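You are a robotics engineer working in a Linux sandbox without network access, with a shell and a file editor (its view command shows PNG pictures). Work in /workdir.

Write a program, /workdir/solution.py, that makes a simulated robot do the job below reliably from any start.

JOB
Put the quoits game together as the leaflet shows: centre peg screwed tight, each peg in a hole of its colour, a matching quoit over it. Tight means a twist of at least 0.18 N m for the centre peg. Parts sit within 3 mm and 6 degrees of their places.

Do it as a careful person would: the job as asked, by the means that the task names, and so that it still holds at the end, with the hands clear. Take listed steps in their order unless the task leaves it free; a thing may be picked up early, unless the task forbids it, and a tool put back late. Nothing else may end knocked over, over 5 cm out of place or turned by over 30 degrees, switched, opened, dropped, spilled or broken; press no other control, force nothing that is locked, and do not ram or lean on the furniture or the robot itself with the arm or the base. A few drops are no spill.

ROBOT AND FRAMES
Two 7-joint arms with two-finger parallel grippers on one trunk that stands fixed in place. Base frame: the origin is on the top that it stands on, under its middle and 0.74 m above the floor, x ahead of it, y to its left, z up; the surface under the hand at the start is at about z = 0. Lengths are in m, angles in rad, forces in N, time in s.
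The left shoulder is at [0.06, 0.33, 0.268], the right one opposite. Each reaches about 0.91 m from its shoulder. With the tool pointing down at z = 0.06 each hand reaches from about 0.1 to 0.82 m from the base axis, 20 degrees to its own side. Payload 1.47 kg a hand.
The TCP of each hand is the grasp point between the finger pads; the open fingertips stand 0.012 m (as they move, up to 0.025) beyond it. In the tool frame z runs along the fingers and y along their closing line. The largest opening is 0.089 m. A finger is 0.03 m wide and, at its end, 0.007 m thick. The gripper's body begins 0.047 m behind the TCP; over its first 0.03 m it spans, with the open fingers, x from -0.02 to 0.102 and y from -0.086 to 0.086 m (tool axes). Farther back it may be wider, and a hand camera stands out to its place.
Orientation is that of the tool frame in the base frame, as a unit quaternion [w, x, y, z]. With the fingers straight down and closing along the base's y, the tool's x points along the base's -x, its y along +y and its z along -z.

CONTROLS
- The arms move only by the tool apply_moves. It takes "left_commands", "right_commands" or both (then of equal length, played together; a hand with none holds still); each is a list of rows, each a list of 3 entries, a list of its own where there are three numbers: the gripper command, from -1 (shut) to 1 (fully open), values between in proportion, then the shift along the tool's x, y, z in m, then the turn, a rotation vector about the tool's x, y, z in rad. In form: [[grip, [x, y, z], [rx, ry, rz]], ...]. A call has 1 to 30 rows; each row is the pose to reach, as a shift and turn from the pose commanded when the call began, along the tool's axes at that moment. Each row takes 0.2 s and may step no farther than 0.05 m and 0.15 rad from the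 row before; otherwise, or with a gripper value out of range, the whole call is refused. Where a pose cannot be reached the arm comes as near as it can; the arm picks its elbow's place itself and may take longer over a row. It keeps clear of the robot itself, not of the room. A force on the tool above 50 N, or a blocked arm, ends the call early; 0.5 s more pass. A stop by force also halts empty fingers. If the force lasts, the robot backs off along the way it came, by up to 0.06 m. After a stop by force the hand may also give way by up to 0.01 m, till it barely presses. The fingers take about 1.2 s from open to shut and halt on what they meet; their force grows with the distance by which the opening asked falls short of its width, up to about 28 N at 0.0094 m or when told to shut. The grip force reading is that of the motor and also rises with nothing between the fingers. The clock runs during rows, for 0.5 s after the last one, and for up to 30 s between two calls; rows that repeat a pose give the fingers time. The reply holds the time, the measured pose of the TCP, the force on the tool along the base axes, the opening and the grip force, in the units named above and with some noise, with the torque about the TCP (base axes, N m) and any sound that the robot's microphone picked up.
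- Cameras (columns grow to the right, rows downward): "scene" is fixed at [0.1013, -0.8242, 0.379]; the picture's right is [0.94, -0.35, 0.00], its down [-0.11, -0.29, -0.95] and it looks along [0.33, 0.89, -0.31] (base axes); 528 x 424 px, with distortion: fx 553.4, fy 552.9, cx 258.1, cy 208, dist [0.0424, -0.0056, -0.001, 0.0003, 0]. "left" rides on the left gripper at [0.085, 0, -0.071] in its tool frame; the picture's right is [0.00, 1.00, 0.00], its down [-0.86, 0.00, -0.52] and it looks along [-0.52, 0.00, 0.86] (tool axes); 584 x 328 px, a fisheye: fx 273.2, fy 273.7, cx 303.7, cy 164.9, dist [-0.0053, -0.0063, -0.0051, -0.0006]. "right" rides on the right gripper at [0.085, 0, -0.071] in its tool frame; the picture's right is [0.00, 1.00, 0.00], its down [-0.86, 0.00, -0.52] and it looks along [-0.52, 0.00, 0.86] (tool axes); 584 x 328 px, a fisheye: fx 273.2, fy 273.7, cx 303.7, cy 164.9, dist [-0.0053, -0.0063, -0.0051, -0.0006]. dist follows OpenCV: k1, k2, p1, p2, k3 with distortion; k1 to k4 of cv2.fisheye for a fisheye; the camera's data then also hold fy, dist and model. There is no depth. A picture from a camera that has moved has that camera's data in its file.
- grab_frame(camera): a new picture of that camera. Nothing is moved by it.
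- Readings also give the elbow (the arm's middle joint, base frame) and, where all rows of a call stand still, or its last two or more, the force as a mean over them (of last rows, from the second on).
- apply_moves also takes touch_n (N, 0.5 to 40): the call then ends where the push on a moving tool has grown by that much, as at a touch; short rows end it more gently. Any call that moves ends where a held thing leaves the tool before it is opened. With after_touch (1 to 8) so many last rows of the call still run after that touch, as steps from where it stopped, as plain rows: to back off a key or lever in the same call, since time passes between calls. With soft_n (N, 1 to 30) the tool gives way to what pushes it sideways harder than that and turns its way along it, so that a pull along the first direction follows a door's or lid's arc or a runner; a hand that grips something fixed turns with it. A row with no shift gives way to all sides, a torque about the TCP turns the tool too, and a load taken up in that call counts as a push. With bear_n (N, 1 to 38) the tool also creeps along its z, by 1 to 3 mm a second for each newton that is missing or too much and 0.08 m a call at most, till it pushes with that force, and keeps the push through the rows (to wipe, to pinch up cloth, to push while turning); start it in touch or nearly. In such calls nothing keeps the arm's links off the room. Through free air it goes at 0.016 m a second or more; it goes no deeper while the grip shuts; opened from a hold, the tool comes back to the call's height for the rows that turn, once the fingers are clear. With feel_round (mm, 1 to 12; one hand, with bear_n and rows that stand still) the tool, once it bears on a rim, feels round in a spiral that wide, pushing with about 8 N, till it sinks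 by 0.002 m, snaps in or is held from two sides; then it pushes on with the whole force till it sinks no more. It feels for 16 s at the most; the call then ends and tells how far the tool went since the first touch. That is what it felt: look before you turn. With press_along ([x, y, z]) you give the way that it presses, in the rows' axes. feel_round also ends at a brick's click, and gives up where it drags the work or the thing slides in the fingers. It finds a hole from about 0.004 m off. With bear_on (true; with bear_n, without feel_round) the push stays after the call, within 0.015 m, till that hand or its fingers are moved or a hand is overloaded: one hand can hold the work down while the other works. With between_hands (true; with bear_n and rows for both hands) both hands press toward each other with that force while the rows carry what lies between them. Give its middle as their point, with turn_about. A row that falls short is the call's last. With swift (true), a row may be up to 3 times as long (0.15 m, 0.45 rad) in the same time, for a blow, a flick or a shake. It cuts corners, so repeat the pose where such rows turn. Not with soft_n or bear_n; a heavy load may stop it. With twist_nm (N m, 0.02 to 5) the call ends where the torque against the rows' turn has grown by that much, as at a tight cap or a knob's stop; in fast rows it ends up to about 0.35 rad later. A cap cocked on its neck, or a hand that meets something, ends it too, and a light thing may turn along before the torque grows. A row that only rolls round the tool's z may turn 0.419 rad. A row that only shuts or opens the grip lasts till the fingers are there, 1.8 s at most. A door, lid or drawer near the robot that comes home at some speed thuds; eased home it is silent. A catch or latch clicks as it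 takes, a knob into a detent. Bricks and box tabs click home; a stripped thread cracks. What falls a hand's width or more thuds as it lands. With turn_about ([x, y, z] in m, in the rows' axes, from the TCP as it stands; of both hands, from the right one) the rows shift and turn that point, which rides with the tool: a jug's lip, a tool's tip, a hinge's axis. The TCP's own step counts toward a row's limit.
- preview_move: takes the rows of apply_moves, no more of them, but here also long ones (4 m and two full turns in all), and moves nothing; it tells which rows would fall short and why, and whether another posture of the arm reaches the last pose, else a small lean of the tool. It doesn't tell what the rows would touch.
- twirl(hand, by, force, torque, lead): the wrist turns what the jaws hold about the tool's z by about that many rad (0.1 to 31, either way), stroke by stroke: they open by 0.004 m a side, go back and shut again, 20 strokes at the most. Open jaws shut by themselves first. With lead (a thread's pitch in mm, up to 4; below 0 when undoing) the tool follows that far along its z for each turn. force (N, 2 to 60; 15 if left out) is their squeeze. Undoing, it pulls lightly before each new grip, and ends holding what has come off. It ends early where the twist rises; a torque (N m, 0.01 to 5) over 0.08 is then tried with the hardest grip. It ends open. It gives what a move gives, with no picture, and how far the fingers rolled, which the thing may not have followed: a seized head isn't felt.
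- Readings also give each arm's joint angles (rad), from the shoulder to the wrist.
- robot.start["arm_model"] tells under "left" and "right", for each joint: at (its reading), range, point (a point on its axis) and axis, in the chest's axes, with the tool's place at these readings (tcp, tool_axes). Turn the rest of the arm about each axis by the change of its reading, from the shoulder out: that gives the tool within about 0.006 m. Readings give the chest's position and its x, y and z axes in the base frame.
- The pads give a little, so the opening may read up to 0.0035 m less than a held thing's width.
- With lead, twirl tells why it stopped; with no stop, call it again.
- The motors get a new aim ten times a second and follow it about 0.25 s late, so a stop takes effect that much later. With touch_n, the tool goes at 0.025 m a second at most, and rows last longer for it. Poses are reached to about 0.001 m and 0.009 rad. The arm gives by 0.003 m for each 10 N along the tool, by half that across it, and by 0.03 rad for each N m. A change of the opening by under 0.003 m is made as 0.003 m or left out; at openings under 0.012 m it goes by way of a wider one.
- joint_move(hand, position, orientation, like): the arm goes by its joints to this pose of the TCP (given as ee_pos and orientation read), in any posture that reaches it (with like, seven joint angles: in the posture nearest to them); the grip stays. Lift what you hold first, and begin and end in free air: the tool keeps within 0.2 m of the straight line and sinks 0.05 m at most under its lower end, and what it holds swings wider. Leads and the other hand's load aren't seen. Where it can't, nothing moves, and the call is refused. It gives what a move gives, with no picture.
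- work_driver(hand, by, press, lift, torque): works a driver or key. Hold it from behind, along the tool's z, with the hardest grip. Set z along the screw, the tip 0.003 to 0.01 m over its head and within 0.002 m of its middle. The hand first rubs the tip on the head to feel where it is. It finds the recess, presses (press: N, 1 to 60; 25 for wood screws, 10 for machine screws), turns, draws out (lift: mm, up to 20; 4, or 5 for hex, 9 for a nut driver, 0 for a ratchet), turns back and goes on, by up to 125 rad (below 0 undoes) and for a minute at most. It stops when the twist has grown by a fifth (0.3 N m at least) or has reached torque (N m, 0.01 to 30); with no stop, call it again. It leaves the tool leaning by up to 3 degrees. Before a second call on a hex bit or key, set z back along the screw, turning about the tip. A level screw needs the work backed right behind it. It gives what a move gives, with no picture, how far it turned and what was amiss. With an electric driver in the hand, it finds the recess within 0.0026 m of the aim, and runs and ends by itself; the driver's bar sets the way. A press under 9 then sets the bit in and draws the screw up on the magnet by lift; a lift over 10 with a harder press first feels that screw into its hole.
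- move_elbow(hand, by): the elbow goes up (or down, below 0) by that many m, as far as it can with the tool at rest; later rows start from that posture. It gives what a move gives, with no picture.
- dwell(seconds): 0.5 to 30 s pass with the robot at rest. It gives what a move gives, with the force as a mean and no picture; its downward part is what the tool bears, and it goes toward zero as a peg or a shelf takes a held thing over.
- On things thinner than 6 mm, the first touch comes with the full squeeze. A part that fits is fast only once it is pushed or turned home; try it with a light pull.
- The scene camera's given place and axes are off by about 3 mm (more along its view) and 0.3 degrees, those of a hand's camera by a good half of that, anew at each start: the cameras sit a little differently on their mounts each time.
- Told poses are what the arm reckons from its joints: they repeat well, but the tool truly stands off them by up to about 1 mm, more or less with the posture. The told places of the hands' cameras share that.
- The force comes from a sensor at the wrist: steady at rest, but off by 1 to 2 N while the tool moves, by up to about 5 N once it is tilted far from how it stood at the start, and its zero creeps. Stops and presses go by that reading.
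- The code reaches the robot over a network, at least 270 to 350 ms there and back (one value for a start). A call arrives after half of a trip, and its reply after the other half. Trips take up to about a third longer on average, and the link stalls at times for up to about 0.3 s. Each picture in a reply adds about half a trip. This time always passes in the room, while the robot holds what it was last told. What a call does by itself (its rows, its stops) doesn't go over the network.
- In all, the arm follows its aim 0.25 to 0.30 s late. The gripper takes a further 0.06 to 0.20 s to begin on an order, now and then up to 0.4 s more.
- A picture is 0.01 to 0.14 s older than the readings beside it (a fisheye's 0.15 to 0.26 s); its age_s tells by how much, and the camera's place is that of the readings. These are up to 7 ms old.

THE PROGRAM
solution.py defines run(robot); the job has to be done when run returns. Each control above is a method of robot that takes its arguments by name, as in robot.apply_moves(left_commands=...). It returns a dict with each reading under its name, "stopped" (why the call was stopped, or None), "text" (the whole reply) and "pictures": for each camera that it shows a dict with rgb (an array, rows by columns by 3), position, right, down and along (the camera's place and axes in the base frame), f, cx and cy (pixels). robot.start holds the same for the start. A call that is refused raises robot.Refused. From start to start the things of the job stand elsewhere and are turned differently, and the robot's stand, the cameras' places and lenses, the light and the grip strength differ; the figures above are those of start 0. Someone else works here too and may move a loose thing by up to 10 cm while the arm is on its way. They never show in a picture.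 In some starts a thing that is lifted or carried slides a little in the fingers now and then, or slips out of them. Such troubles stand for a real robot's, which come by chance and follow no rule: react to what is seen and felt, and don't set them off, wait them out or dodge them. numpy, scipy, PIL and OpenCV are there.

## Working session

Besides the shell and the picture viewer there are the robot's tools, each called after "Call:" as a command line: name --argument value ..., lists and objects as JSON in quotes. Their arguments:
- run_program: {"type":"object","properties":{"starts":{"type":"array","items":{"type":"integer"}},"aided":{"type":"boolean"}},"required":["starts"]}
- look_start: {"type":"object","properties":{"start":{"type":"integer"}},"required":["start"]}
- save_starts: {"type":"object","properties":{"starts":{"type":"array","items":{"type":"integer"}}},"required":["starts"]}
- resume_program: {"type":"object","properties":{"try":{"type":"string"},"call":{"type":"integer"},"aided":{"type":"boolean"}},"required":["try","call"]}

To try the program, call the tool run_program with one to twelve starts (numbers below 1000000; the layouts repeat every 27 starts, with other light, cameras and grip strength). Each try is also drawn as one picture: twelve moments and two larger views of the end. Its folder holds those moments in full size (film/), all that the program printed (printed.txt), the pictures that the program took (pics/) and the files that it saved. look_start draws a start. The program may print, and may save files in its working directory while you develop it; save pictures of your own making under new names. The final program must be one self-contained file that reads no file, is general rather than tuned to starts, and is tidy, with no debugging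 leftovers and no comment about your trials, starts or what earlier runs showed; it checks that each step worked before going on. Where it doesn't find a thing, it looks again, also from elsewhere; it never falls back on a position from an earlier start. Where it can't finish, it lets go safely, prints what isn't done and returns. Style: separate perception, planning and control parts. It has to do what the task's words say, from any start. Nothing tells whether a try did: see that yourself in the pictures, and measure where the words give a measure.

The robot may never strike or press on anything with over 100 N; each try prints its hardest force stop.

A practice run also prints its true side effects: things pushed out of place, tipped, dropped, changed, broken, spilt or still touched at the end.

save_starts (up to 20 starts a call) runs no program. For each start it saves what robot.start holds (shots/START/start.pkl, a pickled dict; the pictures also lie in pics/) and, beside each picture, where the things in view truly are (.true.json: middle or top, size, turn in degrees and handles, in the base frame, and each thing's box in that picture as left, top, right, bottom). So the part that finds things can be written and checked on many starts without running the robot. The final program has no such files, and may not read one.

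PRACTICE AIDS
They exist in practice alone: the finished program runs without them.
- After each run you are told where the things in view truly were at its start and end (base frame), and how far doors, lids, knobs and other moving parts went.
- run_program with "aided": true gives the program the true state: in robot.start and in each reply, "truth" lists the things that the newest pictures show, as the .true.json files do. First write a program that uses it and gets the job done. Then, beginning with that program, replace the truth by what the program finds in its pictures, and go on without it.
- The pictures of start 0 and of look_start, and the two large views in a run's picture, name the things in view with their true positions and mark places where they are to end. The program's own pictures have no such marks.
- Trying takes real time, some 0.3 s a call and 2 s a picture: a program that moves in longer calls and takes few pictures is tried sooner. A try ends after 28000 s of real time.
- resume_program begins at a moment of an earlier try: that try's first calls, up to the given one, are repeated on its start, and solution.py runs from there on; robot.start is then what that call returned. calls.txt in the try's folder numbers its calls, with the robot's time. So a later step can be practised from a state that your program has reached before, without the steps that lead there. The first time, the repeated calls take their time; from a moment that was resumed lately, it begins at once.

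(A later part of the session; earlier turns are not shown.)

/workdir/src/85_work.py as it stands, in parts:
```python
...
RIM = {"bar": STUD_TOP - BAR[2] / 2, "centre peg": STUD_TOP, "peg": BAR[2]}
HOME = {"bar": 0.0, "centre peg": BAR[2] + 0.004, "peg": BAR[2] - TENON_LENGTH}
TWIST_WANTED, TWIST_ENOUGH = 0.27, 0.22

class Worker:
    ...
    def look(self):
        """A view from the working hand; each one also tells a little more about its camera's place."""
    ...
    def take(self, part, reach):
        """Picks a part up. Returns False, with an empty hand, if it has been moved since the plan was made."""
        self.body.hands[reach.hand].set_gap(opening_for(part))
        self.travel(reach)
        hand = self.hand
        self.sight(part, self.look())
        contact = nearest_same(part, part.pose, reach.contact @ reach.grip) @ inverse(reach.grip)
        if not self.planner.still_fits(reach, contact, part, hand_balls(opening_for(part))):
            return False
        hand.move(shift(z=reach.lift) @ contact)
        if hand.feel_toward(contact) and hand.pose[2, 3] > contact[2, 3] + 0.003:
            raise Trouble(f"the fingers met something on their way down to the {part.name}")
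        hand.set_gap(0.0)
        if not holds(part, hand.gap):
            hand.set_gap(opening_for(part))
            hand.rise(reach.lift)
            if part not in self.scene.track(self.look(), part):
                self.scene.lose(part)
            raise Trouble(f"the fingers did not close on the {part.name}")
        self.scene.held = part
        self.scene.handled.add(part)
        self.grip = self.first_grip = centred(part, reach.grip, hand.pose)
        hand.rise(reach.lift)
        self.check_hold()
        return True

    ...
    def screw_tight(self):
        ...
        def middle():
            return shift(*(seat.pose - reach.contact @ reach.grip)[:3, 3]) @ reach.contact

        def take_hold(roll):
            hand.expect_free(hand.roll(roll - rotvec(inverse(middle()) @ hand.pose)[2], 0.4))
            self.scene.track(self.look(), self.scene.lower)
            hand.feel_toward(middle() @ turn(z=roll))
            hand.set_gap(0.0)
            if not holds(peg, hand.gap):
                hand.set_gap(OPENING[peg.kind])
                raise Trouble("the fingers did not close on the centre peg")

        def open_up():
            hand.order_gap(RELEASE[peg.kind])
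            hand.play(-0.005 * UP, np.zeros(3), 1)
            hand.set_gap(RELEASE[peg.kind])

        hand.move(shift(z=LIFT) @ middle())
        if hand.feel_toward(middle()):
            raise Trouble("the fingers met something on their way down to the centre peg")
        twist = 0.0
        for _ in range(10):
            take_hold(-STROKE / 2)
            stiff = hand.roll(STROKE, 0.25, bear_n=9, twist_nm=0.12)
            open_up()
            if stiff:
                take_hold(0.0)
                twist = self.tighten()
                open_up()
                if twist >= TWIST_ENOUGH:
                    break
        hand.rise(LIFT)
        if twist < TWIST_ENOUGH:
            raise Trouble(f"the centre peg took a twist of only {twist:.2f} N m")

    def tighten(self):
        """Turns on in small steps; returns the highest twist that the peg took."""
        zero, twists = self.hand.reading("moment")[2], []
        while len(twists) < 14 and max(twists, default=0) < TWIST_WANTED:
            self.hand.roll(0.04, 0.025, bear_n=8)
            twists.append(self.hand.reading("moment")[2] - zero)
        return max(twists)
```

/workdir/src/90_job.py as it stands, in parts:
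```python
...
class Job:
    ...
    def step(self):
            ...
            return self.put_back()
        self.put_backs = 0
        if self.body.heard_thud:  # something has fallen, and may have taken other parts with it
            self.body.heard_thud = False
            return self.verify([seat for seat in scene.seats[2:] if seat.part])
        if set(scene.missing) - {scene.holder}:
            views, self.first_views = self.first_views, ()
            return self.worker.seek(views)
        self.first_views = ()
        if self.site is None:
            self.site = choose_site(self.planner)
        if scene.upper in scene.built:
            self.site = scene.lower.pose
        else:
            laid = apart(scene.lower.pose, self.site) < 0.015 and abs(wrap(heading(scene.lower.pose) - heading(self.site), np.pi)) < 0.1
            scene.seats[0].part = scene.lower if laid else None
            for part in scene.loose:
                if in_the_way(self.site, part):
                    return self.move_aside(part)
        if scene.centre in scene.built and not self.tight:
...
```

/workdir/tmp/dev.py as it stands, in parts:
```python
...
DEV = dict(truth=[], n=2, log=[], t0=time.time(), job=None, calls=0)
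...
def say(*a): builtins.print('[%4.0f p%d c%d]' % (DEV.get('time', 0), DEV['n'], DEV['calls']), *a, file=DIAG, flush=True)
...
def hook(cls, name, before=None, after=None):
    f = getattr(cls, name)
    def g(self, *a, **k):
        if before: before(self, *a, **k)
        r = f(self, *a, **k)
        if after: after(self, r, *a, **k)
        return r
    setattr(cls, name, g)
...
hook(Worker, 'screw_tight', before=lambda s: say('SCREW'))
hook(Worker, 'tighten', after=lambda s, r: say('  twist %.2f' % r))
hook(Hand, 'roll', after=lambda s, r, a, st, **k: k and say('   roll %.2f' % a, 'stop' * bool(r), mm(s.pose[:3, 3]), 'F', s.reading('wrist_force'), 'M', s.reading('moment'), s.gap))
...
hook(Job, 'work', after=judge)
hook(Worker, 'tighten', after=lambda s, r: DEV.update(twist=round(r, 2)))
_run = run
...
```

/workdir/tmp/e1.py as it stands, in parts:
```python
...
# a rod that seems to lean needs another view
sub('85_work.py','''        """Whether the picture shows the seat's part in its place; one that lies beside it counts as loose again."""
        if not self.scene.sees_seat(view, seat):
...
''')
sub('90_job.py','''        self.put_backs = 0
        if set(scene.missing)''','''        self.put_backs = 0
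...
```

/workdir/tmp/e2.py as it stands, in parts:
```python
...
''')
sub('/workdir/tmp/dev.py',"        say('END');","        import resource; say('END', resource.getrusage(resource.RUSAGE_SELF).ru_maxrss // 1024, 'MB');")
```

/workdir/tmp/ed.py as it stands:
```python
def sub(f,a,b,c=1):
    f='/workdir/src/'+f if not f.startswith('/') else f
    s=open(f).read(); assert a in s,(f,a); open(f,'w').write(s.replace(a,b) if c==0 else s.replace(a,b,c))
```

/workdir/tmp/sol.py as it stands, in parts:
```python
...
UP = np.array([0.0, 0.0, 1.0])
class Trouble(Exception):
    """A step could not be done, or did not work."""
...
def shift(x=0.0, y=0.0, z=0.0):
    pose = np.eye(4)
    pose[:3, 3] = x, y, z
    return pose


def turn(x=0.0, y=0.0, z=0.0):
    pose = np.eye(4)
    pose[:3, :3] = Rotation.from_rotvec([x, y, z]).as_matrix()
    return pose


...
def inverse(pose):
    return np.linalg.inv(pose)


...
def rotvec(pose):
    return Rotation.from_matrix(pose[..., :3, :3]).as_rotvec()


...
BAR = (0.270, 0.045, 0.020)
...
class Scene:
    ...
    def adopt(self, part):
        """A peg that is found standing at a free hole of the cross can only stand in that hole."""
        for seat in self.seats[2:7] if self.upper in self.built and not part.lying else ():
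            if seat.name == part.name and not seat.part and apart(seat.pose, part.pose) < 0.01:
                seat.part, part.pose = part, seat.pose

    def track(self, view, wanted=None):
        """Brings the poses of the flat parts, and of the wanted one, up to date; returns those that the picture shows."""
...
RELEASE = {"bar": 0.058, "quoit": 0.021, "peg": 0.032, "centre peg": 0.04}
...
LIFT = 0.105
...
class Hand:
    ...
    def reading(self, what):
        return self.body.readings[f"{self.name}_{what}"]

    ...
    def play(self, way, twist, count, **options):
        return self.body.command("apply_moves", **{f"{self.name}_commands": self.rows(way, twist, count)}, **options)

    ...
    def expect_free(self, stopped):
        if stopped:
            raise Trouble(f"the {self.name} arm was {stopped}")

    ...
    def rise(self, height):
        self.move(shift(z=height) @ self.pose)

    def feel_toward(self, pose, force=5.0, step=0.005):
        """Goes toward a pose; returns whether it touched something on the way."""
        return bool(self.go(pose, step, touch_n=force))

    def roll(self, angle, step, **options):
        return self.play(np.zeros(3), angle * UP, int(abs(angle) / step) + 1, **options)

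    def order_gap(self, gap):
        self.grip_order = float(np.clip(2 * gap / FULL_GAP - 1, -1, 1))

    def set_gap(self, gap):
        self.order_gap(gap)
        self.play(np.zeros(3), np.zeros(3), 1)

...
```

```bash
cd /workdir/tmp; python3 - <<'E'
from ed import sub
f='85_work.py'
sub(f,'"centre peg": BAR[2] + 0.004,','"centre peg": BAR[2] + 0.0055,')
sub(f,'TWIST_WANTED, TWIST_ENOUGH = 0.27, 0.22','TWIST_WANTED, TWIST_ENOUGH = 0.27, 0.22  # readings; both leave a margin for their noise')
sub(f,'''        def take_hold(roll):
            hand.expect_free(hand.roll(roll - rotvec(inverse(middle()) @ hand.pose)[2], 0.4))
            self.scene.track(self.look(), self.scene.lower)
            hand.feel_toward(middle() @ turn(z=roll))
            hand.set_gap(0.0)
''','''        def take_hold(roll, with_palm=False):
            hand.expect_free(hand.roll(roll - rotvec(inverse(middle()) @ hand.pose)[2], 0.4))
            self.scene.track(self.look(), self.scene.lower)
            hand.feel_toward(middle() @ turn(z=roll))
            idle.append(hand.reading("moment")[2])
            if with_palm:
                hand.feel_toward(shift(z=-0.012) @ hand.pose, 4.0, 0.0012)
            hand.set_gap(0.0)
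''')
sub(f,'''        def open_up():
            hand.order_gap(RELEASE[peg.kind])
            hand.play(-0.005 * UP, np.zeros(3), 1)
''','''        def open_up(lift=0.005):
            hand.order_gap(RELEASE[peg.kind])
            hand.play(-lift * UP, np.zeros(3), 1)
''')
sub(f,'''        twist = 0.0
        for _ in range(10):
''','''        for _ in range(11):
''')
sub(f,'''                take_hold(0.0)
                twist = self.tighten()
                open_up()
                if twist >= TWIST_ENOUGH:
                    break
        hand.rise(LIFT)
        if twist < TWIST_ENOUGH:
            raise Trouble(f"the centre peg took a twist of only {twist:.2f} N m")

    def tighten(self):
        """Turns on in small steps; returns the highest twist that the peg took."""
        zero, twists = self.hand.reading("moment")[2], []
        while len(twists) < 14 and max(twists, default=0) < TWIST_WANTED:
            self.hand.roll(0.04, 0.025, bear_n=8)
''','''                with_palm = bool(twists)  # where the fingers alone slip, the palm on the peg's top helps them
                take_hold(0.0, with_palm)
                twists.append(self.tighten(np.median(idle[-5:]), 12 if with_palm else 5))
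                open_up(0.014 if with_palm else 0.005)
                if twists[-1] >= TWIST_WANTED or sum(twist >= TWIST_ENOUGH for twist in twists) > 1:
                    break
        hand.rise(LIFT)
        if max(twists, default=0.0) < TWIST_ENOUGH:
            raise Trouble(f"the centre peg took a twist of only {max(twists, default=0.0):.2f} N m")

    def tighten(self, zero, press):
        """Turns on in small steps; returns the highest twist that the peg took."""
        twists = []
        while len(twists) < 14 and max(twists, default=0) < TWIST_WANTED:
            self.hand.roll(0.04, 0.025, bear_n=press)
''')
sub(f,'''        hand = self.hand
        if not {self.scene.lower''','''        hand, idle, twists = self.hand, [], []  # the wrist's twist with open fingers, and the highest one of each tightening
        if not {self.scene.lower''')
sub('90_job.py','''        self.first_views = ()
        if self.site is None:''','''        self.first_views = ()
        for part in scene.loose:
            scene.adopt(part)
        if self.site is None:''')
sub('/workdir/tmp/dev.py',"hook(Worker, 'tighten', after=lambda s, r: say('  twist %.2f' % r))","hook(Worker, 'tighten', after=lambda s, r, z, p: say('  zero %.2f press %d  twist %.2f' % (z, p, r)))")
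sub('/workdir/tmp/dev.py',"hook(Worker, 'tighten', after=lambda s, r: DEV.update(twist=round(r, 2)))","hook(Worker, 'tighten', after=lambda s, r, z, p: DEV.setdefault('twist', []).append(round(r, 2)))")
E
cd ..; ./build.sh dev; python3 -c "import ast;ast.parse(open('solution.py').read())"; sed -n '/def screw_tight/,$p' src/85_work.py
```

```text
    def screw_tight(self):
        """Turns the centre peg home stroke by stroke. Pressing down keeps the cross from turning along."""
        peg, seat = self.scene.centre, self.scene.seats[2]
        reach = self.planner.turning(peg)
        if not reach:
            raise Trouble("no hand has room to turn the centre peg")
        self.body.hands[reach.hand].set_gap(OPENING[peg.kind])
        self.travel(reach)
        hand, idle, twists = self.hand, [], []  # the wrist's twist with open fingers, and the highest one of each tightening
        if not {self.scene.lower, self.scene.upper} & set(self.scene.track(self.look(), self.scene.lower)):
            raise Trouble("the cross is not where it was seen")

        def middle():
            return shift(*(seat.pose - reach.contact @ reach.grip)[:3, 3]) @ reach.contact

        def take_hold(roll, with_palm=False):
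            hand.expect_free(hand.roll(roll - rotvec(inverse(middle()) @ hand.pose)[2], 0.4))
            self.scene.track(self.look(), self.scene.lower)
            hand.feel_toward(middle() @ turn(z=roll))
            idle.append(hand.reading("moment")[2])
            if with_palm:
                hand.feel_toward(shift(z=-0.012) @ hand.pose, 4.0, 0.0012)
            hand.set_gap(0.0)
            if not holds(peg, hand.gap):
                hand.set_gap(OPENING[peg.kind])
                raise Trouble("the fingers did not close on the centre peg")

        def open_up(lift=0.005):
            hand.order_gap(RELEASE[peg.kind])
            hand.play(-lift * UP, np.zeros(3), 1)
            hand.set_gap(RELEASE[peg.kind])

        hand.move(shift(z=LIFT) @ middle())
        if hand.feel_toward(middle()):
            raise Trouble("the fingers met something on their way down to the centre peg")
        for _ in range(11):
            take_hold(-STROKE / 2)
            stiff = hand.roll(STROKE, 0.25, bear_n=9, twist_nm=0.12)
            open_up()
            if stiff:
                with_palm = bool(twists)  # where the fingers alone slip, the palm on the peg's top helps them
                take_hold(0.0, with_palm)
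                twists.append(self.tighten(np.median(idle[-5:]), 12 if with_palm else 5))
                open_up(0.014 if with_palm else 0.005)
                if twists[-1] >= TWIST_WANTED or sum(twist >= TWIST_ENOUGH for twist in twists) > 1:
                    break
        hand.rise(LIFT)
        if max(twists, default=0.0) < TWIST_ENOUGH:
            raise Trouble(f"the centre peg took a twist of only {max(twists, default=0.0):.2f} N m")

    def tighten(self, zero, press):
        """Turns on in small steps; returns the highest twist that the peg took."""
        twists = []
        while len(twists) < 14 and max(twists, default=0) < TWIST_WANTED:
            self.hand.roll(0.04, 0.025, bear_n=press)
            twists.append(self.hand.reading("moment")[2] - zero)
        return max(twists)
```

Call:
run_program --starts '[128,140,141,142,143,144,145,146,147,148,149,150]' --aided true

```text
start 128: the program ran to its end; ended at 767 s after 382 calls; force stops 0; side effects: none; picture: runs/035_start128/film.png
truly, at the start (base frame, m): lower bar middle [0.434, 0.219, 0.016], turned -123.0 degrees; upper bar middle [0.561, 0.565, 0.01], turned -86.0 degrees; blue peg middle [0.727, 0.439, 0.055], turned -129.0 degrees; blue quoit middle [0.249, -0.051, 0.007], turned -40.0 degrees; red peg middle [0.696, 0.4, 0.055], turned -129.0 degrees; red quoit middle [0.11, 0.102, 0.007], turned 72.0 degrees; red peg middle [0.664, 0.361, 0.055], turned -129.0 degrees; red quoit middle [0.294, 0.256, 0.007], turned 142.0 degrees; blue peg middle [0.633, 0.322, 0.055], turned -129.0 degrees; blue quoit middle [0.144, -0.168, 0.007], turned -113.0 degrees; centre peg middle [0.302, 0.436, 0.014], turned 180.0 degrees; leaflet middle [0.555, -0.024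, 0.133], turned -139.0 degrees
truly, at the end (base frame, m): lower bar middle [0.487, 0.279, 0.016], turned -125.0 degrees; upper bar middle [0.486, 0.278, 0.01], turned -35.0 degrees; blue peg middle [0.398, 0.34, 0.053], turned -138.0 degrees; blue quoit middle [0.575, 0.216, 0.027], turned 15.0 degrees; red peg middle [0.425, 0.19, 0.053], turned -154.0 degrees; red quoit middle [0.424, 0.19, 0.027], turned -143.0 degrees; red peg middle [0.549, 0.367, 0.053], turned -124.0 degrees; red quoit middle [0.548, 0.368, 0.027], turned -48.0 degrees; blue peg middle [0.575, 0.216, 0.053], turned -139.0 degrees; blue quoit middle [0.397, 0.341, 0.027], turned -31.0 degrees; centre peg middle [0.487, 0.279, 0.079], turned 113.0 degrees
[122] MOVED centre peg [70.7, -31.4, 0.0] [-0.1,0.6,1.3]t91/91.3
[122] Trouble: the fingers did not close on the centre peg
[763] JUDGE 1.0 1.4 0.0 1.4 twist [0.22, 0.22]
[767] The quoits game is put together.

start 140: the program ran to its end; ended at 795 s after 370 calls; force stops 0; side effects: none; picture: runs/035_start140/film.png
truly, at the start (base frame, m): lower bar middle [0.433, 0.06, 0.016], turned -142.0 degrees; upper bar middle [0.398, 0.423, 0.01], turned 80.0 degrees; blue peg middle [0.494, 0.315, 0.055], turned -121.0 degrees; blue quoit middle [0.212, 0.247, 0.007], turned 15.0 degrees; red peg middle [0.468, 0.272, 0.055], turned -121.0 degrees; red peg middle [0.443, 0.229, 0.055], turned -121.0 degrees; red quoit middle [0.204, -0.034, 0.007], turned 105.0 degrees; blue peg middle [0.417, 0.186, 0.055], turned -121.0 degrees; blue quoit middle [0.264, 0.088, 0.007], turned -116.0 degrees; centre peg middle [0.694, 0.325, 0.014], turned 133.0 degrees; leaflet middle [0.583, -0.037, 0.133], turned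 -131.0 degrees; peg holder middle [0.455, 0.25, 0.011], turned -121.0 degrees
truly, at the end (base frame, m): lower bar middle [0.482, 0.531, 0.016], turned -137.0 degrees; upper bar middle [0.482, 0.531, 0.01], turned 133.0 degrees; blue peg middle [0.556, 0.453, 0.053], turned -108.0 degrees; blue quoit middle [0.408, 0.612, 0.027], turned -179.0 degrees; red peg middle [0.403, 0.457, 0.053], turned -137.0 degrees; red quoit middle [0.404, 0.457, 0.027], turned 176.0 degrees; red peg middle [0.561, 0.605, 0.053], turned -78.0 degrees; red quoit middle [0.562, 0.605, 0.027], turned 70.0 degrees; blue peg middle [0.408, 0.61, 0.053], turned -77.0 degrees; blue quoit middle [0.556, 0.451, 0.027], turned -89.0 degrees; centre peg middle [0.482, 0.531, 0.079], turned 95.0 degrees
[788] JUDGE 1.0 1.0 2.0 2.0 twist [0.29]
[794] The quoits game is put together.

start 141: the program ran to its end; ended at 776 s after 358 calls; force stops 0; side effects: none; picture: runs/035_start141/film.png
truly, at the start (base frame, m): lower bar middle [0.232, 0.308, 0.016], turned 95.0 degrees; upper bar middle [0.175, 0.599, 0.01], turned -61.0 degrees; blue peg middle [0.383, 0.671, 0.055], turned -91.0 degrees; blue quoit middle [0.156, 0.025, 0.007], turned -77.0 degrees; red peg middle [0.382, 0.621, 0.055], turned -91.0 degrees; red quoit middle [0.313, -0.156, 0.007], turned 118.0 degrees; red peg middle [0.381, 0.571, 0.055], turned -91.0 degrees; red quoit middle [0.352, 0.238, 0.007], turned 118.0 degrees; blue peg middle [0.38, 0.521, 0.055], turned -91.0 degrees; blue quoit middle [0.299, 0.091, 0.007], turned -164.0 degrees; centre peg middle [0.397, 0.413, 0.014], turned -87.0 degrees; peg holder middle [0.382, 0.596, 0.011], turned -91.0 degrees; leaflet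 middle [0.629, 0.34, 0.133], turned -83.0 degrees
truly, at the end (base frame, m): lower bar middle [0.431, -0.033, 0.016], turned 94.0 degrees; upper bar middle [0.431, -0.033, 0.01], turned -176.0 degrees; blue peg middle [0.323, -0.041, 0.053], turned 170.0 degrees; blue quoit middle [0.323, -0.042, 0.027], turned -72.0 degrees; red peg middle [0.423, 0.074, 0.053], turned -176.0 degrees; red quoit middle [0.439, -0.141, 0.027], turned 149.0 degrees; red peg middle [0.439, -0.141, 0.053], turned -176.0 degrees; red quoit middle [0.422, 0.073, 0.027], turned -72.0 degrees; blue peg middle [0.539, -0.025, 0.053], turned -161.0 degrees; blue quoit middle [0.538, -0.025, 0.027], turned 35.0 degrees; centre peg middle [0.431, -0.033, 0.079], turned -108.0 degrees
[770] JUDGE 1.4 0.0 1.0 1.0 twist [0.32]
[776] The quoits game is put together.

start 142: the program ran to its end; ended at 756 s after 361 calls; force stops 0; side effects: none; picture: runs/035_start142/film.png
truly, at the start (base frame, m): lower bar middle [0.196, 0.175, 0.016], turned -160.0 degrees; upper bar middle [0.322, 0.335, 0.01], turned 6.0 degrees; blue peg middle [0.186, 0.599, 0.055], turned -80.0 degrees; blue quoit middle [0.409, 0.15, 0.007], turned -103.0 degrees; red peg middle [0.194, 0.55, 0.055], turned -80.0 degrees; red quoit middle [0.182, 0.0, 0.007], turned 78.0 degrees; red peg middle [0.203, 0.501, 0.055], turned -80.0 degrees; red quoit middle [0.458, -0.041, 0.007], turned 25.0 degrees; blue peg middle [0.211, 0.451, 0.055], turned -80.0 degrees; blue quoit middle [0.192, -0.161, 0.007], turned -19.0 degrees; centre peg middle [0.317, 0.551, 0.014], turned 2.0 degrees; leaflet middle [0.599, 0.251, 0.133], turned -88.0 degrees; peg holder middle [0.198, 0.525, 0.011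], turned -80.0 degrees
truly, at the end (base frame, m): lower bar middle [0.425, 0.68, 0.016], turned -163.0 degrees; upper bar middle [0.425, 0.68, 0.01], turned 108.0 degrees; blue peg middle [0.459, 0.576, 0.053], turned -113.0 degrees; blue quoit middle [0.391, 0.783, 0.027], turned 136.0 degrees; red peg middle [0.323, 0.648, 0.053], turned -85.0 degrees; red quoit middle [0.321, 0.648, 0.027], turned -175.0 degrees; red peg middle [0.528, 0.712, 0.053], turned -72.0 degrees; red quoit middle [0.528, 0.712, 0.027], turned 59.0 degrees; blue peg middle [0.392, 0.783, 0.053], turned -72.0 degrees; blue quoit middle [0.459, 0.577, 0.027], turned -89.0 degrees; centre peg middle [0.425, 0.68, 0.079], turned 41.0 degrees; peg holder middle [0.198, 0.525, 0.011], turned -80.0 degrees
[753] JUDGE 2.0 0.0 1.0 1.0 twist [0.28]
[756] The quoits game is put together.

start 143: the program ran to its end; ended at 800 s after 377 calls; force stops 0; side effects: none; picture: runs/035_start143/film.png
truly, at the start (base frame, m): lower bar middle [0.305, -0.079, 0.016], turned 31.0 degrees; upper bar middle [-0.052, -0.135, 0.01], turned -47.0 degrees; blue peg middle [0.068, 0.077, 0.055], turned -45.0 degrees; blue quoit middle [0.393, -0.391, 0.007], turned -33.0 degrees; red peg middle [0.104, 0.042, 0.055], turned -45.0 degrees; red quoit middle [0.584, -0.533, 0.007], turned -172.0 degrees; red peg middle [0.139, 0.007, 0.055], turned -45.0 degrees; red quoit middle [0.343, -0.261, 0.007], turned 171.0 degrees; blue peg middle [0.175, -0.028, 0.055], turned -45.0 degrees; blue quoit middle [0.718, -0.419, 0.007], turned 76.0 degrees; centre peg middle [0.164, -0.185, 0.014], turned -41.0 degrees; leaflet middle [0.608, -0.005, 0.133], turned -47.0 degrees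; peg holder middle [0.122, 0.024, 0.011], turned -45.0 degrees
truly, at the end (base frame, m): lower bar middle [0.302, 0.131, 0.016], turned 30.0 degrees; upper bar middle [0.302, 0.131, 0.01], turned -60.0 degrees; blue peg middle [0.355, 0.037, 0.053], turned -86.0 degrees; blue quoit middle [0.355, 0.036, 0.027], turned 43.0 degrees; red peg middle [0.208, 0.077, 0.053], turned -11.0 degrees; red quoit middle [0.208, 0.076, 0.027], turned -65.0 degrees; red peg middle [0.396, 0.185, 0.053], turned -71.0 degrees; red quoit middle [0.396, 0.185, 0.027], turned -107.0 degrees; blue peg middle [0.248, 0.224, 0.053], turned -56.0 degrees; blue quoit middle [0.248, 0.223, 0.027], turned -179.0 degrees; centre peg middle [0.302, 0.131, 0.079], turned 28.0 degrees
[792] JUDGE 1.0 0.0 1.0 1.0 twist [0.31]
[799] The quoits game is put together.

start 144: the program ran to its end; ended at 963 s after 470 calls; force stops 0; side effects: none; picture: runs/035_start144/film.png
truly, at the start (base frame, m): lower bar middle [0.43, 0.142, 0.016], turned -126.0 degrees; upper bar middle [0.291, 0.436, 0.01], turned 77.0 degrees; blue peg middle [0.6, 0.439, 0.055], turned -131.0 degrees; blue quoit middle [0.249, 0.179, 0.007], turned -30.0 degrees; red peg middle [0.567, 0.402, 0.055], turned -131.0 degrees; red quoit middle [0.1, 0.125, 0.007], turned -118.0 degrees; red peg middle [0.534, 0.364, 0.055], turned -131.0 degrees; red quoit middle [0.411, 0.27, 0.007], turned 48.0 degrees; blue peg middle [0.501, 0.326, 0.055], turned -131.0 degrees; blue quoit middle [0.166, -0.171, 0.007], turned -123.0 degrees; centre peg middle [0.733, 0.448, 0.014], turned 110.0 degrees; peg holder middle [0.55, 0.383, 0.011], turned -131.0 degrees; leaflet middle [0.649, 0.053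, 0.133], turned -140.0 degrees
truly, at the end (base frame, m): lower bar middle [0.33, -0.052, 0.016], turned -121.0 degrees; upper bar middle [0.33, -0.052, 0.01], turned -30.0 degrees; blue peg middle [0.424, -0.106, 0.053], turned 119.0 degrees; blue quoit middle [0.235, 0.002, 0.027], turned 90.0 degrees; red peg middle [0.384, 0.041, 0.053], turned -179.0 degrees; red quoit middle [0.385, 0.041, 0.027], turned -59.0 degrees; red peg middle [0.275, -0.145, 0.053], turned 124.0 degrees; red quoit middle [0.274, -0.146, 0.027], turned 16.0 degrees; blue peg middle [0.236, 0.002, 0.053], turned 149.0 degrees; blue quoit middle [0.423, -0.107, 0.027], turned 131.0 degrees; centre peg middle [0.33, -0.052, 0.079], turned 20.0 degrees
[50] Trouble: the left arm was stopped (left hand): the held thing left the tool; the commanded pose is now the measured one
[50] Trouble: the lower bar slipped out of the fingers
[601] Trouble: the red peg does not go into its place
[956] JUDGE 1.0 1.4 1.4 1.0 twist [0.27]
[963] The quoits game is put together.

start 145: the program ran to its end; ended at 801 s after 379 calls; force stops 0; side effects: none; picture: runs/035_start145/film.png
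truly, at the start (base frame, m): lower bar middle [0.306, 0.102, 0.016], turned -135.0 degrees; upper bar middle [0.358, 0.602, 0.01], turned 64.0 degrees; blue peg middle [0.636, 0.427, 0.055], turned -133.0 degrees; blue quoit middle [0.261, 0.372, 0.007], turned 89.0 degrees; red peg middle [0.601, 0.391, 0.055], turned -133.0 degrees; red quoit middle [-0.132, 0.09, 0.007], turned -87.0 degrees; red peg middle [0.567, 0.355, 0.055], turned -133.0 degrees; red quoit middle [0.197, 0.219, 0.007], turned 112.0 degrees; blue peg middle [0.533, 0.318, 0.055], turned -133.0 degrees; blue quoit middle [0.017, -0.143, 0.007], turned 100.0 degrees; centre peg middle [0.402, 0.303, 0.014], turned -78.0 degrees; leaflet middle [0.544, -0.001, 0.133], turned -135.0 degrees; peg holder middle [0.584, 0.373, 0.011], turned -133.0 degrees
truly, at the end (base frame, m): lower bar middle [0.257, -0.005, 0.016], turned -166.0 degrees; upper bar middle [0.256, -0.004, 0.01], turned -76.0 degrees; blue peg middle [0.23, 0.1, 0.053], turned 161.0 degrees; blue quoit middle [0.229, 0.101, 0.027], turned -57.0 degrees; red peg middle [0.152, -0.031, 0.053], turned 146.0 degrees; red quoit middle [0.152, -0.032, 0.027], turned -26.0 degrees; red peg middle [0.362, 0.022, 0.053], turned 177.0 degrees; red quoit middle [0.361, 0.023, 0.027], turned -133.0 degrees; blue peg middle [0.283, -0.109, 0.053], turned 161.0 degrees; blue quoit middle [0.283, -0.11, 0.027], turned -54.0 degrees; centre peg middle [0.257, -0.005, 0.079], turned -77.0 degrees
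[794] JUDGE 1.4 1.0 1.0 1.4 twist [0.27]
[800] The quoits game is put together.

start 146: the program ran to its end; ended at 792 s after 387 calls; force stops 0; side effects: none; picture: runs/035_start146/film.png
truly, at the start (base frame, m): lower bar middle [0.623, -0.196, 0.016], turned 135.0 degrees; upper bar middle [0.264, -0.129, 0.01], turned -169.0 degrees; blue peg middle [0.21, 0.034, 0.055], turned -7.0 degrees; blue quoit middle [0.797, 0.094, 0.007], turned -81.0 degrees; red peg middle [0.26, 0.028, 0.055], turned -7.0 degrees; red quoit middle [0.88, -0.206, 0.007], turned 178.0 degrees; red peg middle [0.31, 0.022, 0.055], turned -7.0 degrees; red quoit middle [0.639, 0.046, 0.007], turned -98.0 degrees; blue peg middle [0.359, 0.016, 0.055], turned -7.0 degrees; blue quoit middle [0.874, -0.076, 0.007], turned 142.0 degrees; centre peg middle [0.319, 0.17, 0.014], turned -162.0 degrees; leaflet middle [0.553, 0.335, 0.133], turned 2.0 degrees; peg holder middle [0.285, 0.025, 0.011], turned -7.0 degrees
truly, at the end (base frame, m): lower bar middle [0.551, -0.155, 0.016], turned 120.0 degrees; upper bar middle [0.552, -0.155, 0.01], turned -150.0 degrees; blue peg middle [0.458, -0.209, 0.053], turned -57.0 degrees; blue quoit middle [0.458, -0.209, 0.027], turned 2.0 degrees; red peg middle [0.497, -0.061, 0.053], turned -28.0 degrees; red quoit middle [0.605, -0.249, 0.027], turned -138.0 degrees; red peg middle [0.605, -0.249, 0.053], turned -43.0 degrees; red quoit middle [0.496, -0.061, 0.027], turned -145.0 degrees; blue peg middle [0.645, -0.101, 0.053], turned -27.0 degrees; blue quoit middle [0.645, -0.102, 0.027], turned -146.0 degrees; centre peg middle [0.551, -0.155, 0.079], turned -53.0 degrees
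[596] Trouble: the blue quoit cannot be brought to its place
[602] Trouble: the left arm was stopped (left hand): the held thing left the tool; the commanded pose is now the measured one
[602] Trouble: the blue quoit slipped out of the fingers
[785] JUDGE 0.0 1.0 1.0 0.0 twist [0.28]
[792] The quoits game is put together.

start 147: the program ran to its end; ended at 804 s after 380 calls; force stops 0; side effects: none; picture: runs/035_start147/film.png
truly, at the start (base frame, m): lower bar middle [0.278, 0.279, 0.016], turned 131.0 degrees; upper bar middle [0.348, 0.442, 0.01], turned -43.0 degrees; blue peg middle [0.675, 0.466, 0.055], turned -145.0 degrees; blue quoit middle [0.498, 0.163, 0.007], turned 24.0 degrees; red peg middle [0.635, 0.437, 0.055], turned -145.0 degrees; red quoit middle [0.083, 0.085, 0.007], turned -20.0 degrees; red peg middle [0.594, 0.408, 0.055], turned -145.0 degrees; red quoit middle [0.234, 0.028, 0.007], turned 173.0 degrees; blue peg middle [0.553, 0.379, 0.055], turned -145.0 degrees; blue quoit middle [0.105, -0.136, 0.007], turned -126.0 degrees; centre peg middle [0.567, 0.522, 0.014], turned -145.0 degrees; leaflet middle [0.586, -0.022, 0.133], turned -129.0 degrees; peg holder middle [0.614, 0.422, 0.011], turned -145.0 degrees
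truly, at the end (base frame, m): lower bar middle [0.28, -0.008, 0.016], turned 103.0 degrees; upper bar middle [0.28, -0.007, 0.01], turned 14.0 degrees; blue peg middle [0.175, -0.033, 0.053], turned 131.0 degrees; blue quoit middle [0.175, -0.033, 0.027], turned -3.0 degrees; red peg middle [0.255, 0.097, 0.053], turned 165.0 degrees; red quoit middle [0.255, 0.098, 0.027], turned 88.0 degrees; red peg middle [0.305, -0.113, 0.053], turned 145.0 degrees; red quoit middle [0.305, -0.112, 0.027], turned -3.0 degrees; blue peg middle [0.385, 0.018, 0.053], turned 168.0 degrees; blue quoit middle [0.384, 0.019, 0.027], turned -42.0 degrees; centre peg middle [0.28, -0.008, 0.079], turned -9.0 degrees; leaflet middle [0.586, -0.022, 0.133], turned -129.0 degrees
[543] Trouble: the right arm was stopped in row 5 (right hand): the held thing left the tool; the commanded pose is now the measured one
[543] Trouble: the blue quoit slipped out of the fingers
[800] JUDGE 1.0 1.0 1.4 0.0 twist [0.27]
[803] The quoits game is put together.

start 148: the program ran to its end; ended at 904 s after 426 calls; force stops 0; side effects: none; picture: runs/035_start148/film.png
truly, at the start (base frame, m): lower bar middle [0.304, 0.255, 0.016], turned -8.0 degrees; upper bar middle [0.092, 0.481, 0.01], turned -171.0 degrees; blue peg middle [0.348, 0.54, 0.055], turned -106.0 degrees; blue quoit middle [0.264, 0.112, 0.007], turned 44.0 degrees; red peg middle [0.334, 0.492, 0.055], turned -106.0 degrees; red quoit middle [0.166, -0.061, 0.007], turned 145.0 degrees; red peg middle [0.32, 0.444, 0.055], turned -106.0 degrees; red quoit middle [0.373, -0.094, 0.007], turned -161.0 degrees; blue peg middle [0.306, 0.396, 0.055], turned -106.0 degrees; blue quoit middle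 [0.275, -0.265, 0.007], turned 23.0 degrees; centre peg middle [0.087, 0.08, 0.014], turned -168.0 degrees; leaflet middle [0.57, 0.259, 0.133], turned -88.0 degrees; peg holder middle [0.327, 0.468, 0.011], turned -106.0 degrees
truly, at the end (base frame, m): lower bar middle [0.4, -0.05, 0.016], turned 15.0 degrees; upper bar middle [0.4, -0.05, 0.01], turned 105.0 degrees; blue peg middle [0.371, 0.054, 0.053], turned -179.0 degrees; blue quoit middle [0.428, -0.155, 0.027], turned 7.0 degrees; red peg middle [0.296, -0.077, 0.053], turned 169.0 degrees; red quoit middle [0.296, -0.079, 0.027], turned -175.0 degrees; red peg middle [0.504, -0.022, 0.053], turned -177.0 degrees; red quoit middle [0.505, -0.023, 0.027], turned -131.0 degrees; blue peg middle [0.428, -0.155, 0.053], turned -169.0 degrees; blue quoit middle [0.371, 0.055, 0.027], turned 48.0 degrees; centre peg middle [0.4, -0.05, 0.079], turned 5.0 degrees
[98] Trouble: the lower bar slipped out of the fingers
[896] JUDGE 1.4 2.0 1.0 0.0 twist [0.24, 0.3]
[903] The quoits game is put together.

start 149: the program ran to its end; ended at 978 s after 444 calls; force stops 0; side effects: none; picture: runs/035_start149/film.png
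truly, at the start (base frame, m): lower bar middle [0.381, 0.281, 0.016], turned 29.0 degrees; upper bar middle [0.1, 0.461, 0.01], turned 163.0 degrees; blue peg middle [0.304, 0.585, 0.055], turned -90.0 degrees; blue quoit middle [0.426, 0.078, 0.007], turned -2.0 degrees; red peg middle [0.304, 0.535, 0.055], turned -90.0 degrees; red quoit middle [0.119, -0.102, 0.007], turned 103.0 degrees; red peg middle [0.304, 0.485, 0.055], turned -90.0 degrees; red quoit middle [0.173, 0.1, 0.007], turned -105.0 degrees; blue peg middle [0.304, 0.435, 0.055], turned -90.0 degrees; blue quoit middle [0.387, -0.205, 0.007], turned 136.0 degrees; centre peg middle [0.27, 0.675, 0.014], turned 0.0 degrees; peg holder middle [0.304, 0.51, 0.011], turned -90.0 degrees; leaflet middle [0.649, 0.342, 0.133], turned -94.0 degrees
truly, at the end (base frame, m): lower bar middle [0.376, 0.027, 0.016], turned -151.0 degrees; upper bar middle [0.376, 0.027, 0.01], turned -61.0 degrees; blue peg middle [0.323, 0.121, 0.053], turned 180.0 degrees; blue quoit middle [0.428, -0.068, 0.027], turned -76.0 degrees; red peg middle [0.47, 0.08, 0.053], turned -164.0 degrees; red quoit middle [0.47, 0.079, 0.027], turned 180.0 degrees; red peg middle [0.282, -0.025, 0.053], turned -180.0 degrees; red quoit middle [0.28, -0.025, 0.027], turned -153.0 degrees; blue peg middle [0.429, -0.067, 0.053], turned -166.0 degrees; blue quoit middle [0.323, 0.122, 0.027], turned 120.0 degrees; centre peg middle [0.376, 0.027, 0.079], turned -38.0 degrees
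[174] Trouble: not found: lower bar
[252] Trouble: the fingers met something on their way down to the lower bar
[265] Trouble: the lower bar is not where it was seen
[970] JUDGE 1.0 2.0 1.0 1.4 twist [0.29]
[977] The quoits game is put together.

start 150: the program ran to its end; ended at 759 s after 351 calls; force stops 0; side effects: none; picture: runs/035_start150/film.png
truly, at the start (base frame, m): lower bar middle [0.207, 0.186, 0.016], turned -101.0 degrees; upper bar middle [-0.084, 0.38, 0.01], turned -98.0 degrees; blue peg middle [0.153, 0.529, 0.055], turned -69.0 degrees; blue quoit middle [0.067, 0.116, 0.007], turned 161.0 degrees; red peg middle [0.171, 0.482, 0.055], turned -69.0 degrees; red quoit middle [0.087, -0.191, 0.007], turned 134.0 degrees; red peg middle [0.188, 0.436, 0.055], turned -69.0 degrees; red quoit middle [0.258, -0.11, 0.007], turned -92.0 degrees; blue peg middle [0.206, 0.389, 0.055], turned -69.0 degrees; blue quoit middle [0.12, -0.033, 0.007], turned -78.0 degrees; centre peg middle [0.323, 0.231, 0.014], turned 108.0 degrees; leaflet middle [0.5, 0.194, 0.133], turned -93.0 degrees; peg holder middle [0.18, 0.459, 0.011], turned -69.0 degrees
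truly, at the end (base frame, m): lower bar middle [0.381, 0.635, 0.016], turned 64.0 degrees; upper bar middle [0.38, 0.634, 0.01], turned 154.0 degrees; blue peg middle [0.283, 0.683, 0.053], turned -83.0 degrees; blue quoit middle [0.284, 0.684, 0.027], turned -98.0 degrees; red peg middle [0.333, 0.539, 0.053], turned -134.0 degrees; red quoit middle [0.428, 0.732, 0.027], turned -105.0 degrees; red peg middle [0.43, 0.731, 0.053], turned -71.0 degrees; red quoit middle [0.332, 0.538, 0.027], turned 59.0 degrees; blue peg middle [0.477, 0.586, 0.053], turned -40.0 degrees; blue quoit middle [0.477, 0.588, 0.027], turned 6.0 degrees; centre peg middle [0.381, 0.635, 0.079], turned -107.0 degrees
[754] JUDGE 1.4 2.2 1.4 2.0 twist [0.34]
[758] The quoits game is put together.
```

```bash
cd /workdir; ls runs | tail -3; grep -E "roll 0.04|twist|STOP" runs/035_start128/diag.txt | cut -c1-130 | head -50
```

```text
035_start148
035_start149
035_start150
[ 299 p31 c138]    STOP apply_moves stopped in row 15 (left hand): the torque grew by the amount asked; the commanded pose is now 
[ 308 p32 c145]    roll 0.04  [487.3, 276.1, 97.7] F [-2.2, 0.7, 4.3] M [-0.07, -0.06, 0.07] 0.0248
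[ 310 p32 c146]    roll 0.04  [487.5, 275.7, 97.8] F [-0.4, 0.5, 3.3] M [-0.04, -0.11, 0.1] 0.0248
[ 311 p32 c147]    roll 0.04  [487.6, 275.6, 97.7] F [0.0, 0.5, 3.4] M [0.04, -0.05, 0.1] 0.0248
[ 313 p32 c148]    roll 0.04  [487.8, 275.5, 97.5] F [-1.3, 0.8, 5.4] M [-0.01, -0.05, 0.12] 0.0245
[ 314 p32 c149]    roll 0.04  [487.8, 275.4, 97.4] F [-0.3, 0.8, 3.6] M [0.0, -0.03, 0.14] 0.0245
[ 316 p32 c150]    roll 0.04  [488.0, 275.2, 97.3] F [-0.3, 0.5, 3.3] M [0.01, -0.12, 0.18] 0.0248
[ 317 p32 c151]    roll 0.04  [488.1, 275.3, 97.1] F [-0.9, -1.0, 3.9] M [-0.13, -0.04, 0.12] 0.0248
[ 319 p32 c152]    roll 0.04  [488.1, 275.1, 96.9] F [-0.8, -1.1, 3.8] M [-0.09, -0.05, 0.2] 0.0248
[ 320 p32 c153]    roll 0.04  [488.3, 275.0, 96.7] F [-1.6, -1.2, 5.3] M [-0.11, -0.01, 0.16] 0.0248
[ 322 p32 c154]    roll 0.04  [487.9, 275.3, 96.6] F [-1.5, -1.5, 5.4] M [-0.05, -0.07, 0.16] 0.0248
[ 323 p32 c155]    roll 0.04  [487.7, 275.5, 96.4] F [-0.7, -1.3, 3.7] M [-0.17, 0.01, 0.11] 0.0248
[ 324 p32 c156]    roll 0.04  [487.8, 275.4, 96.2] F [-1.7, -1.6, 5.8] M [-0.09, -0.01, 0.12] 0.0248
[ 326 p32 c157]    roll 0.04  [487.8, 275.3, 96.1] F [-2.0, -1.7, 5.7] M [-0.07, -0.02, 0.09] 0.0248
[ 327 p32 c158]    roll 0.04  [487.7, 275.2, 95.9] F [-0.7, -1.7, 3.7] M [-0.06, 0.01, 0.0] 0.0248
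[ 327 p32 c158]   zero -0.02 press 5  twist 0.22
[ 337 p33 c165]    STOP apply_moves stopped in row 3 (left hand): the torque grew by the amount asked; the commanded pose is now t
[ 350 p34 c173]    roll 0.04  [487.6, 277.8, 90.6] F [-3.9, -0.1, 11.7] M [-0.3, 0.14, -0.13] 0.0248
[ 351 p34 c174]    roll 0.04  [488.7, 277.5, 90.4] F [-4.0, -1.6, 13.0] M [0.82, 0.4, 0.08] 0.0248
[ 352 p34 c175]    roll 0.04  [489.2, 277.4, 90.4] F [-1.8, -0.3, 10.3] M [0.46, -0.26, 0.19] 0.0248
[ 354 p34 c176]    roll 0.04  [489.6, 277.5, 90.6] F [-3.3, 0.1, 11.5] M [-0.85, -0.61, -0.07] 0.0248
[ 355 p34 c177]    roll 0.04  [489.9, 277.4, 90.6] F [-1.8, 0.0, 9.9] M [0.16, -0.65, 0.1] 0.0248
[ 357 p34 c178]    roll 0.04  [490.1, 277.4, 90.7] F [-1.6, -1.1, 9.3] M [0.3, -0.75, 0.02] 0.0248
[ 358 p34 c179]    roll 0.04  [490.1, 277.4, 90.7] F [2.6, -0.7, 11.2] M [0.12, 0.89, 0.06] 0.0245
[ 360 p34 c180]    roll 0.04  [489.9, 277.2, 90.6] F [-0.8, -1.2, 11.8] M [0.91, 0.17, 0.18] 0.0245
[ 361 p34 c181]    roll 0.04  [490.1, 277.2, 90.6] F [-2.3, -1.0, 14.7] M [0.39, 0.1, 0.13] 0.0248
[ 363 p34 c182]    roll 0.04  [490.2, 277.0, 90.5] F [-1.0, -1.3, 13.5] M [0.18, 0.74, 0.04] 0.0248
[ 364 p34 c183]    roll 0.04  [489.9, 276.9, 90.6] F [0.5, 0.1, 12.3] M [0.28, 0.77, 0.14] 0.0248
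[ 366 p34 c184]    roll 0.04  [490.0, 276.8, 90.6] F [-2.7, -2.0, 14.5] M [0.05, 0.57, 0.08] 0.0248
[ 367 p34 c185]    roll 0.04  [490.1, 276.8, 90.6] F [1.4, -0.4, 9.6] M [0.26, 0.38, 0.2] 0.0248
[ 368 p34 c186]    roll 0.04  [490.1, 276.7, 90.5] F [-2.8, -3.7, 12.8] M [0.59, 0.12, 0.06] 0.0248
[ 368 p34 c186]   zero -0.02 press 12  twist 0.22
[ 763 p77 c379] JUDGE 1.0 1.4 0.0 1.4 twist [0.22, 0.22]
```

```bash
cd /workdir; awk '/^\[ *[0-9]+ /{t=$0; sub(/^\[ */,"",t); split(t,a," "); if (a[1]<300) print}' runs/035_start149/diag.txt | cut -c1-210
```

```text
[   8 p8 c9]   stock 9 missing ['lower bar']
[   8 p8 c9] survey: missing ['lower bar'] mounts {'left': ([0.9, 1.5, 1.2], [-2.3, 1.2, 0.2]), 'right': ([0.2, 0.6, -0.9], [-2.5, 0.2, 0.2])} 
[   8 p8 c9]   stock 9 missing ['lower bar']
[   8 p8 c9]  LOOK AT [0.38 0.28 0.01]
[  24 p9 c12]   stock 10 missing ['lower bar']
[  24 p9 c12]  LOOK AT [ 0. -0.  0.]
[  24 p9 c12]  LOOK AT [0.04 0.32 0.  ]
[  24 p9 c12]  LOOK AT [ 0.04 -0.32  0.  ]
[  24 p9 c12]  LOOK AT [ 0.  -0.2  0. ]
[  40 p10 c20]   stock 11 missing ['lower bar']
[  40 p10 c20]  LOOK AT [ 0.16 -0.36  0.  ]
[  49 p11 c25]   stock 12 missing ['lower bar']
[  49 p11 c25]  LOOK AT [0.   0.16 0.  ]
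[  67 p11 c32]    JM off [-0.49 -0.01  0.48  0.01  0.02  0.   -0.01] [-0.49 -0.02 -0.04  1.61  0.16  1.06 -0.36]
[  74 p12 c35]   stock 13 missing ['lower bar']
[  74 p12 c35]  LOOK AT [0.08 0.08 0.  ]
[  79 p13 c38]   stock 14 missing ['lower bar']
[  79 p13 c38]  LOOK AT [ 0.08 -0.08  0.  ]
[  83 p14 c40]   stock 15 missing ['lower bar']
[  83 p14 c40]  LOOK AT [ 0.16 -0.    0.  ]
[  87 p15 c42]   stock 16 missing ['lower bar']
[  87 p15 c42]  LOOK AT [0.16 0.16 0.  ]
[  93 p16 c45]   stock 17 missing ['lower bar']
[  93 p16 c45]  LOOK AT [ 0.16 -0.16  0.  ]
[ 100 p16 c47]    JM off [ 0.38 -0.   -0.37 -0.   -0.01  0.    0.01] [-0.32 -0.02  0.02  1.62  0.09  1.03 -0.19]
[ 109 p16 c51]    JM off [-0.3  -0.    0.31 -0.    0.01  0.    0.  ] [-0.19 -0.01 -0.03  1.61  0.09  1.03 -0.19]
[ 115 p17 c54]   stock 18 missing ['lower bar']
[ 115 p17 c54]  LOOK AT [0.24 0.08 0.  ]
[ 132 p18 c61]   stock 19 missing ['lower bar']
[ 132 p18 c61]  LOOK AT [ 0.24 -0.08  0.  ]
[ 146 p19 c66]   stock 20 missing ['lower bar']
[ 146 p19 c66]  LOOK AT [0.   0.68 0.  ]
[ 154 p20 c69]   stock 21 missing ['lower bar']
[ 154 p20 c69]  LOOK AT [0.16 0.28 0.  ]
[ 168 p20 c74]    JM off [-0.35 -0.    0.35  0.   -0.01 -0.    0.01] [ 0.74  0.03 -0.01  2.    0.09  0.85 -0.21]
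[ 170 p21 c76]   stock 22 missing ['lower bar']
[ 170 p21 c76]  LOOK AT [ 0.32 -0.    0.  ]
[ 175 p22 c78] Trouble: not found: lower bar
[ 178 p23 c80]  LOOK AT [0. 0. 0.]
[ 178 p23 c80]   stock 1 missing []
[ 178 p23 c80] site [0.375 0.025] 30.0
[ 178 p23 c80] SHIFT blue quoit
[ 178 p23 c80] TAKE blue quoit right cost 1.2 at [0.427 0.078 0.01 ] tilt 50 q [ 1.4  0.7 -0.4  1.5 -0.6  1.3  2.1]
[ 213 p24 c83]   track bq[2.3,3.6,0.0] bq[0.1,-0.1,0.0]
[ 225 p24 c87]   took True 0.0123 28.3
[ 225 p24 c87]  BRING [[0.575, -0.15]]
[ 227 p25 c89]   in hand 0.54 moved [0.3, -1.2, 0.0] [0.7,-1.8,-0.6]
[ 227 p25 c89]   track bq[1.7,1.2,0.0]
[ 229 p25 c90]   q [ 0.9  0.7 -0.4  1.5 -0.6  1.3  2.1]
[ 236 p25 c92]    touch True [0.2, 0.3, -0.1] F [-0.3, 0.2, 0.6]
[ 236 p25 c92]   let go at [575.2, -149.7, -0.0] F [-0.3, 0.2, 0.6]
[ 240 p26 c95]   track bq[1.7,0.8,0.0] bq[-0.1,-0.7,0.0]
[ 240 p26 c95] TAKE lower bar right cost 0.5 at [0.392 0.259 0.01 ] tilt 0 q [ 1.1  0.7  0.   1.3 -0.   1.1  0.8]
[ 245 p27 c98]   track h[6.8,0.1,0.0]y-3.0 lb[9.3,-24.4,0.0]y-13.4
[ 252 p27 c100] Trouble: the fingers met something on their way down to the lower bar
[ 258 p27 c101] TAKE lower bar right cost 1.2 at [0.39  0.257 0.01 ] tilt 0 q [ 1.1  0.7  0.   1.4 -0.   1.1 -2.3]
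[ 265 p28 c104]   track 
[ 265 p28 c104] Trouble: the lower bar is not where it was seen
[ 269 p29 c106]  LOOK AT [0.39 0.26 0.  ]
[ 273 p30 c108]   stock 2 missing []
[ 273 p30 c108] TAKE lower bar right cost 1.3 at [0.383 0.279 0.01 ] tilt 22 q [ 1.1  0.8  0.   1.3 -0.4  0.8 -2.3]
[ 280 p31 c111]   track lb[-0.0,0.9,0.0]y-0.4
[ 291 p31 c115]   took True 0.0453 28.0
[ 291 p31 c115]  BRING [[0.375, 0.025]]
[ 295 p32 c117]   in hand 0.89 d [0.4, 0.8, -0.1] rot [-0.1, -0.2, -0.0] origin moved [0.3, 0.8, 0.0] [-0.4,-1.3,-0.1]y-0.1
[ 295 p32 c117]   track 
[ 297 p32 c118]   q [ 0.8  0.3 -0.   2.   0.1  1.3  0.2]
```

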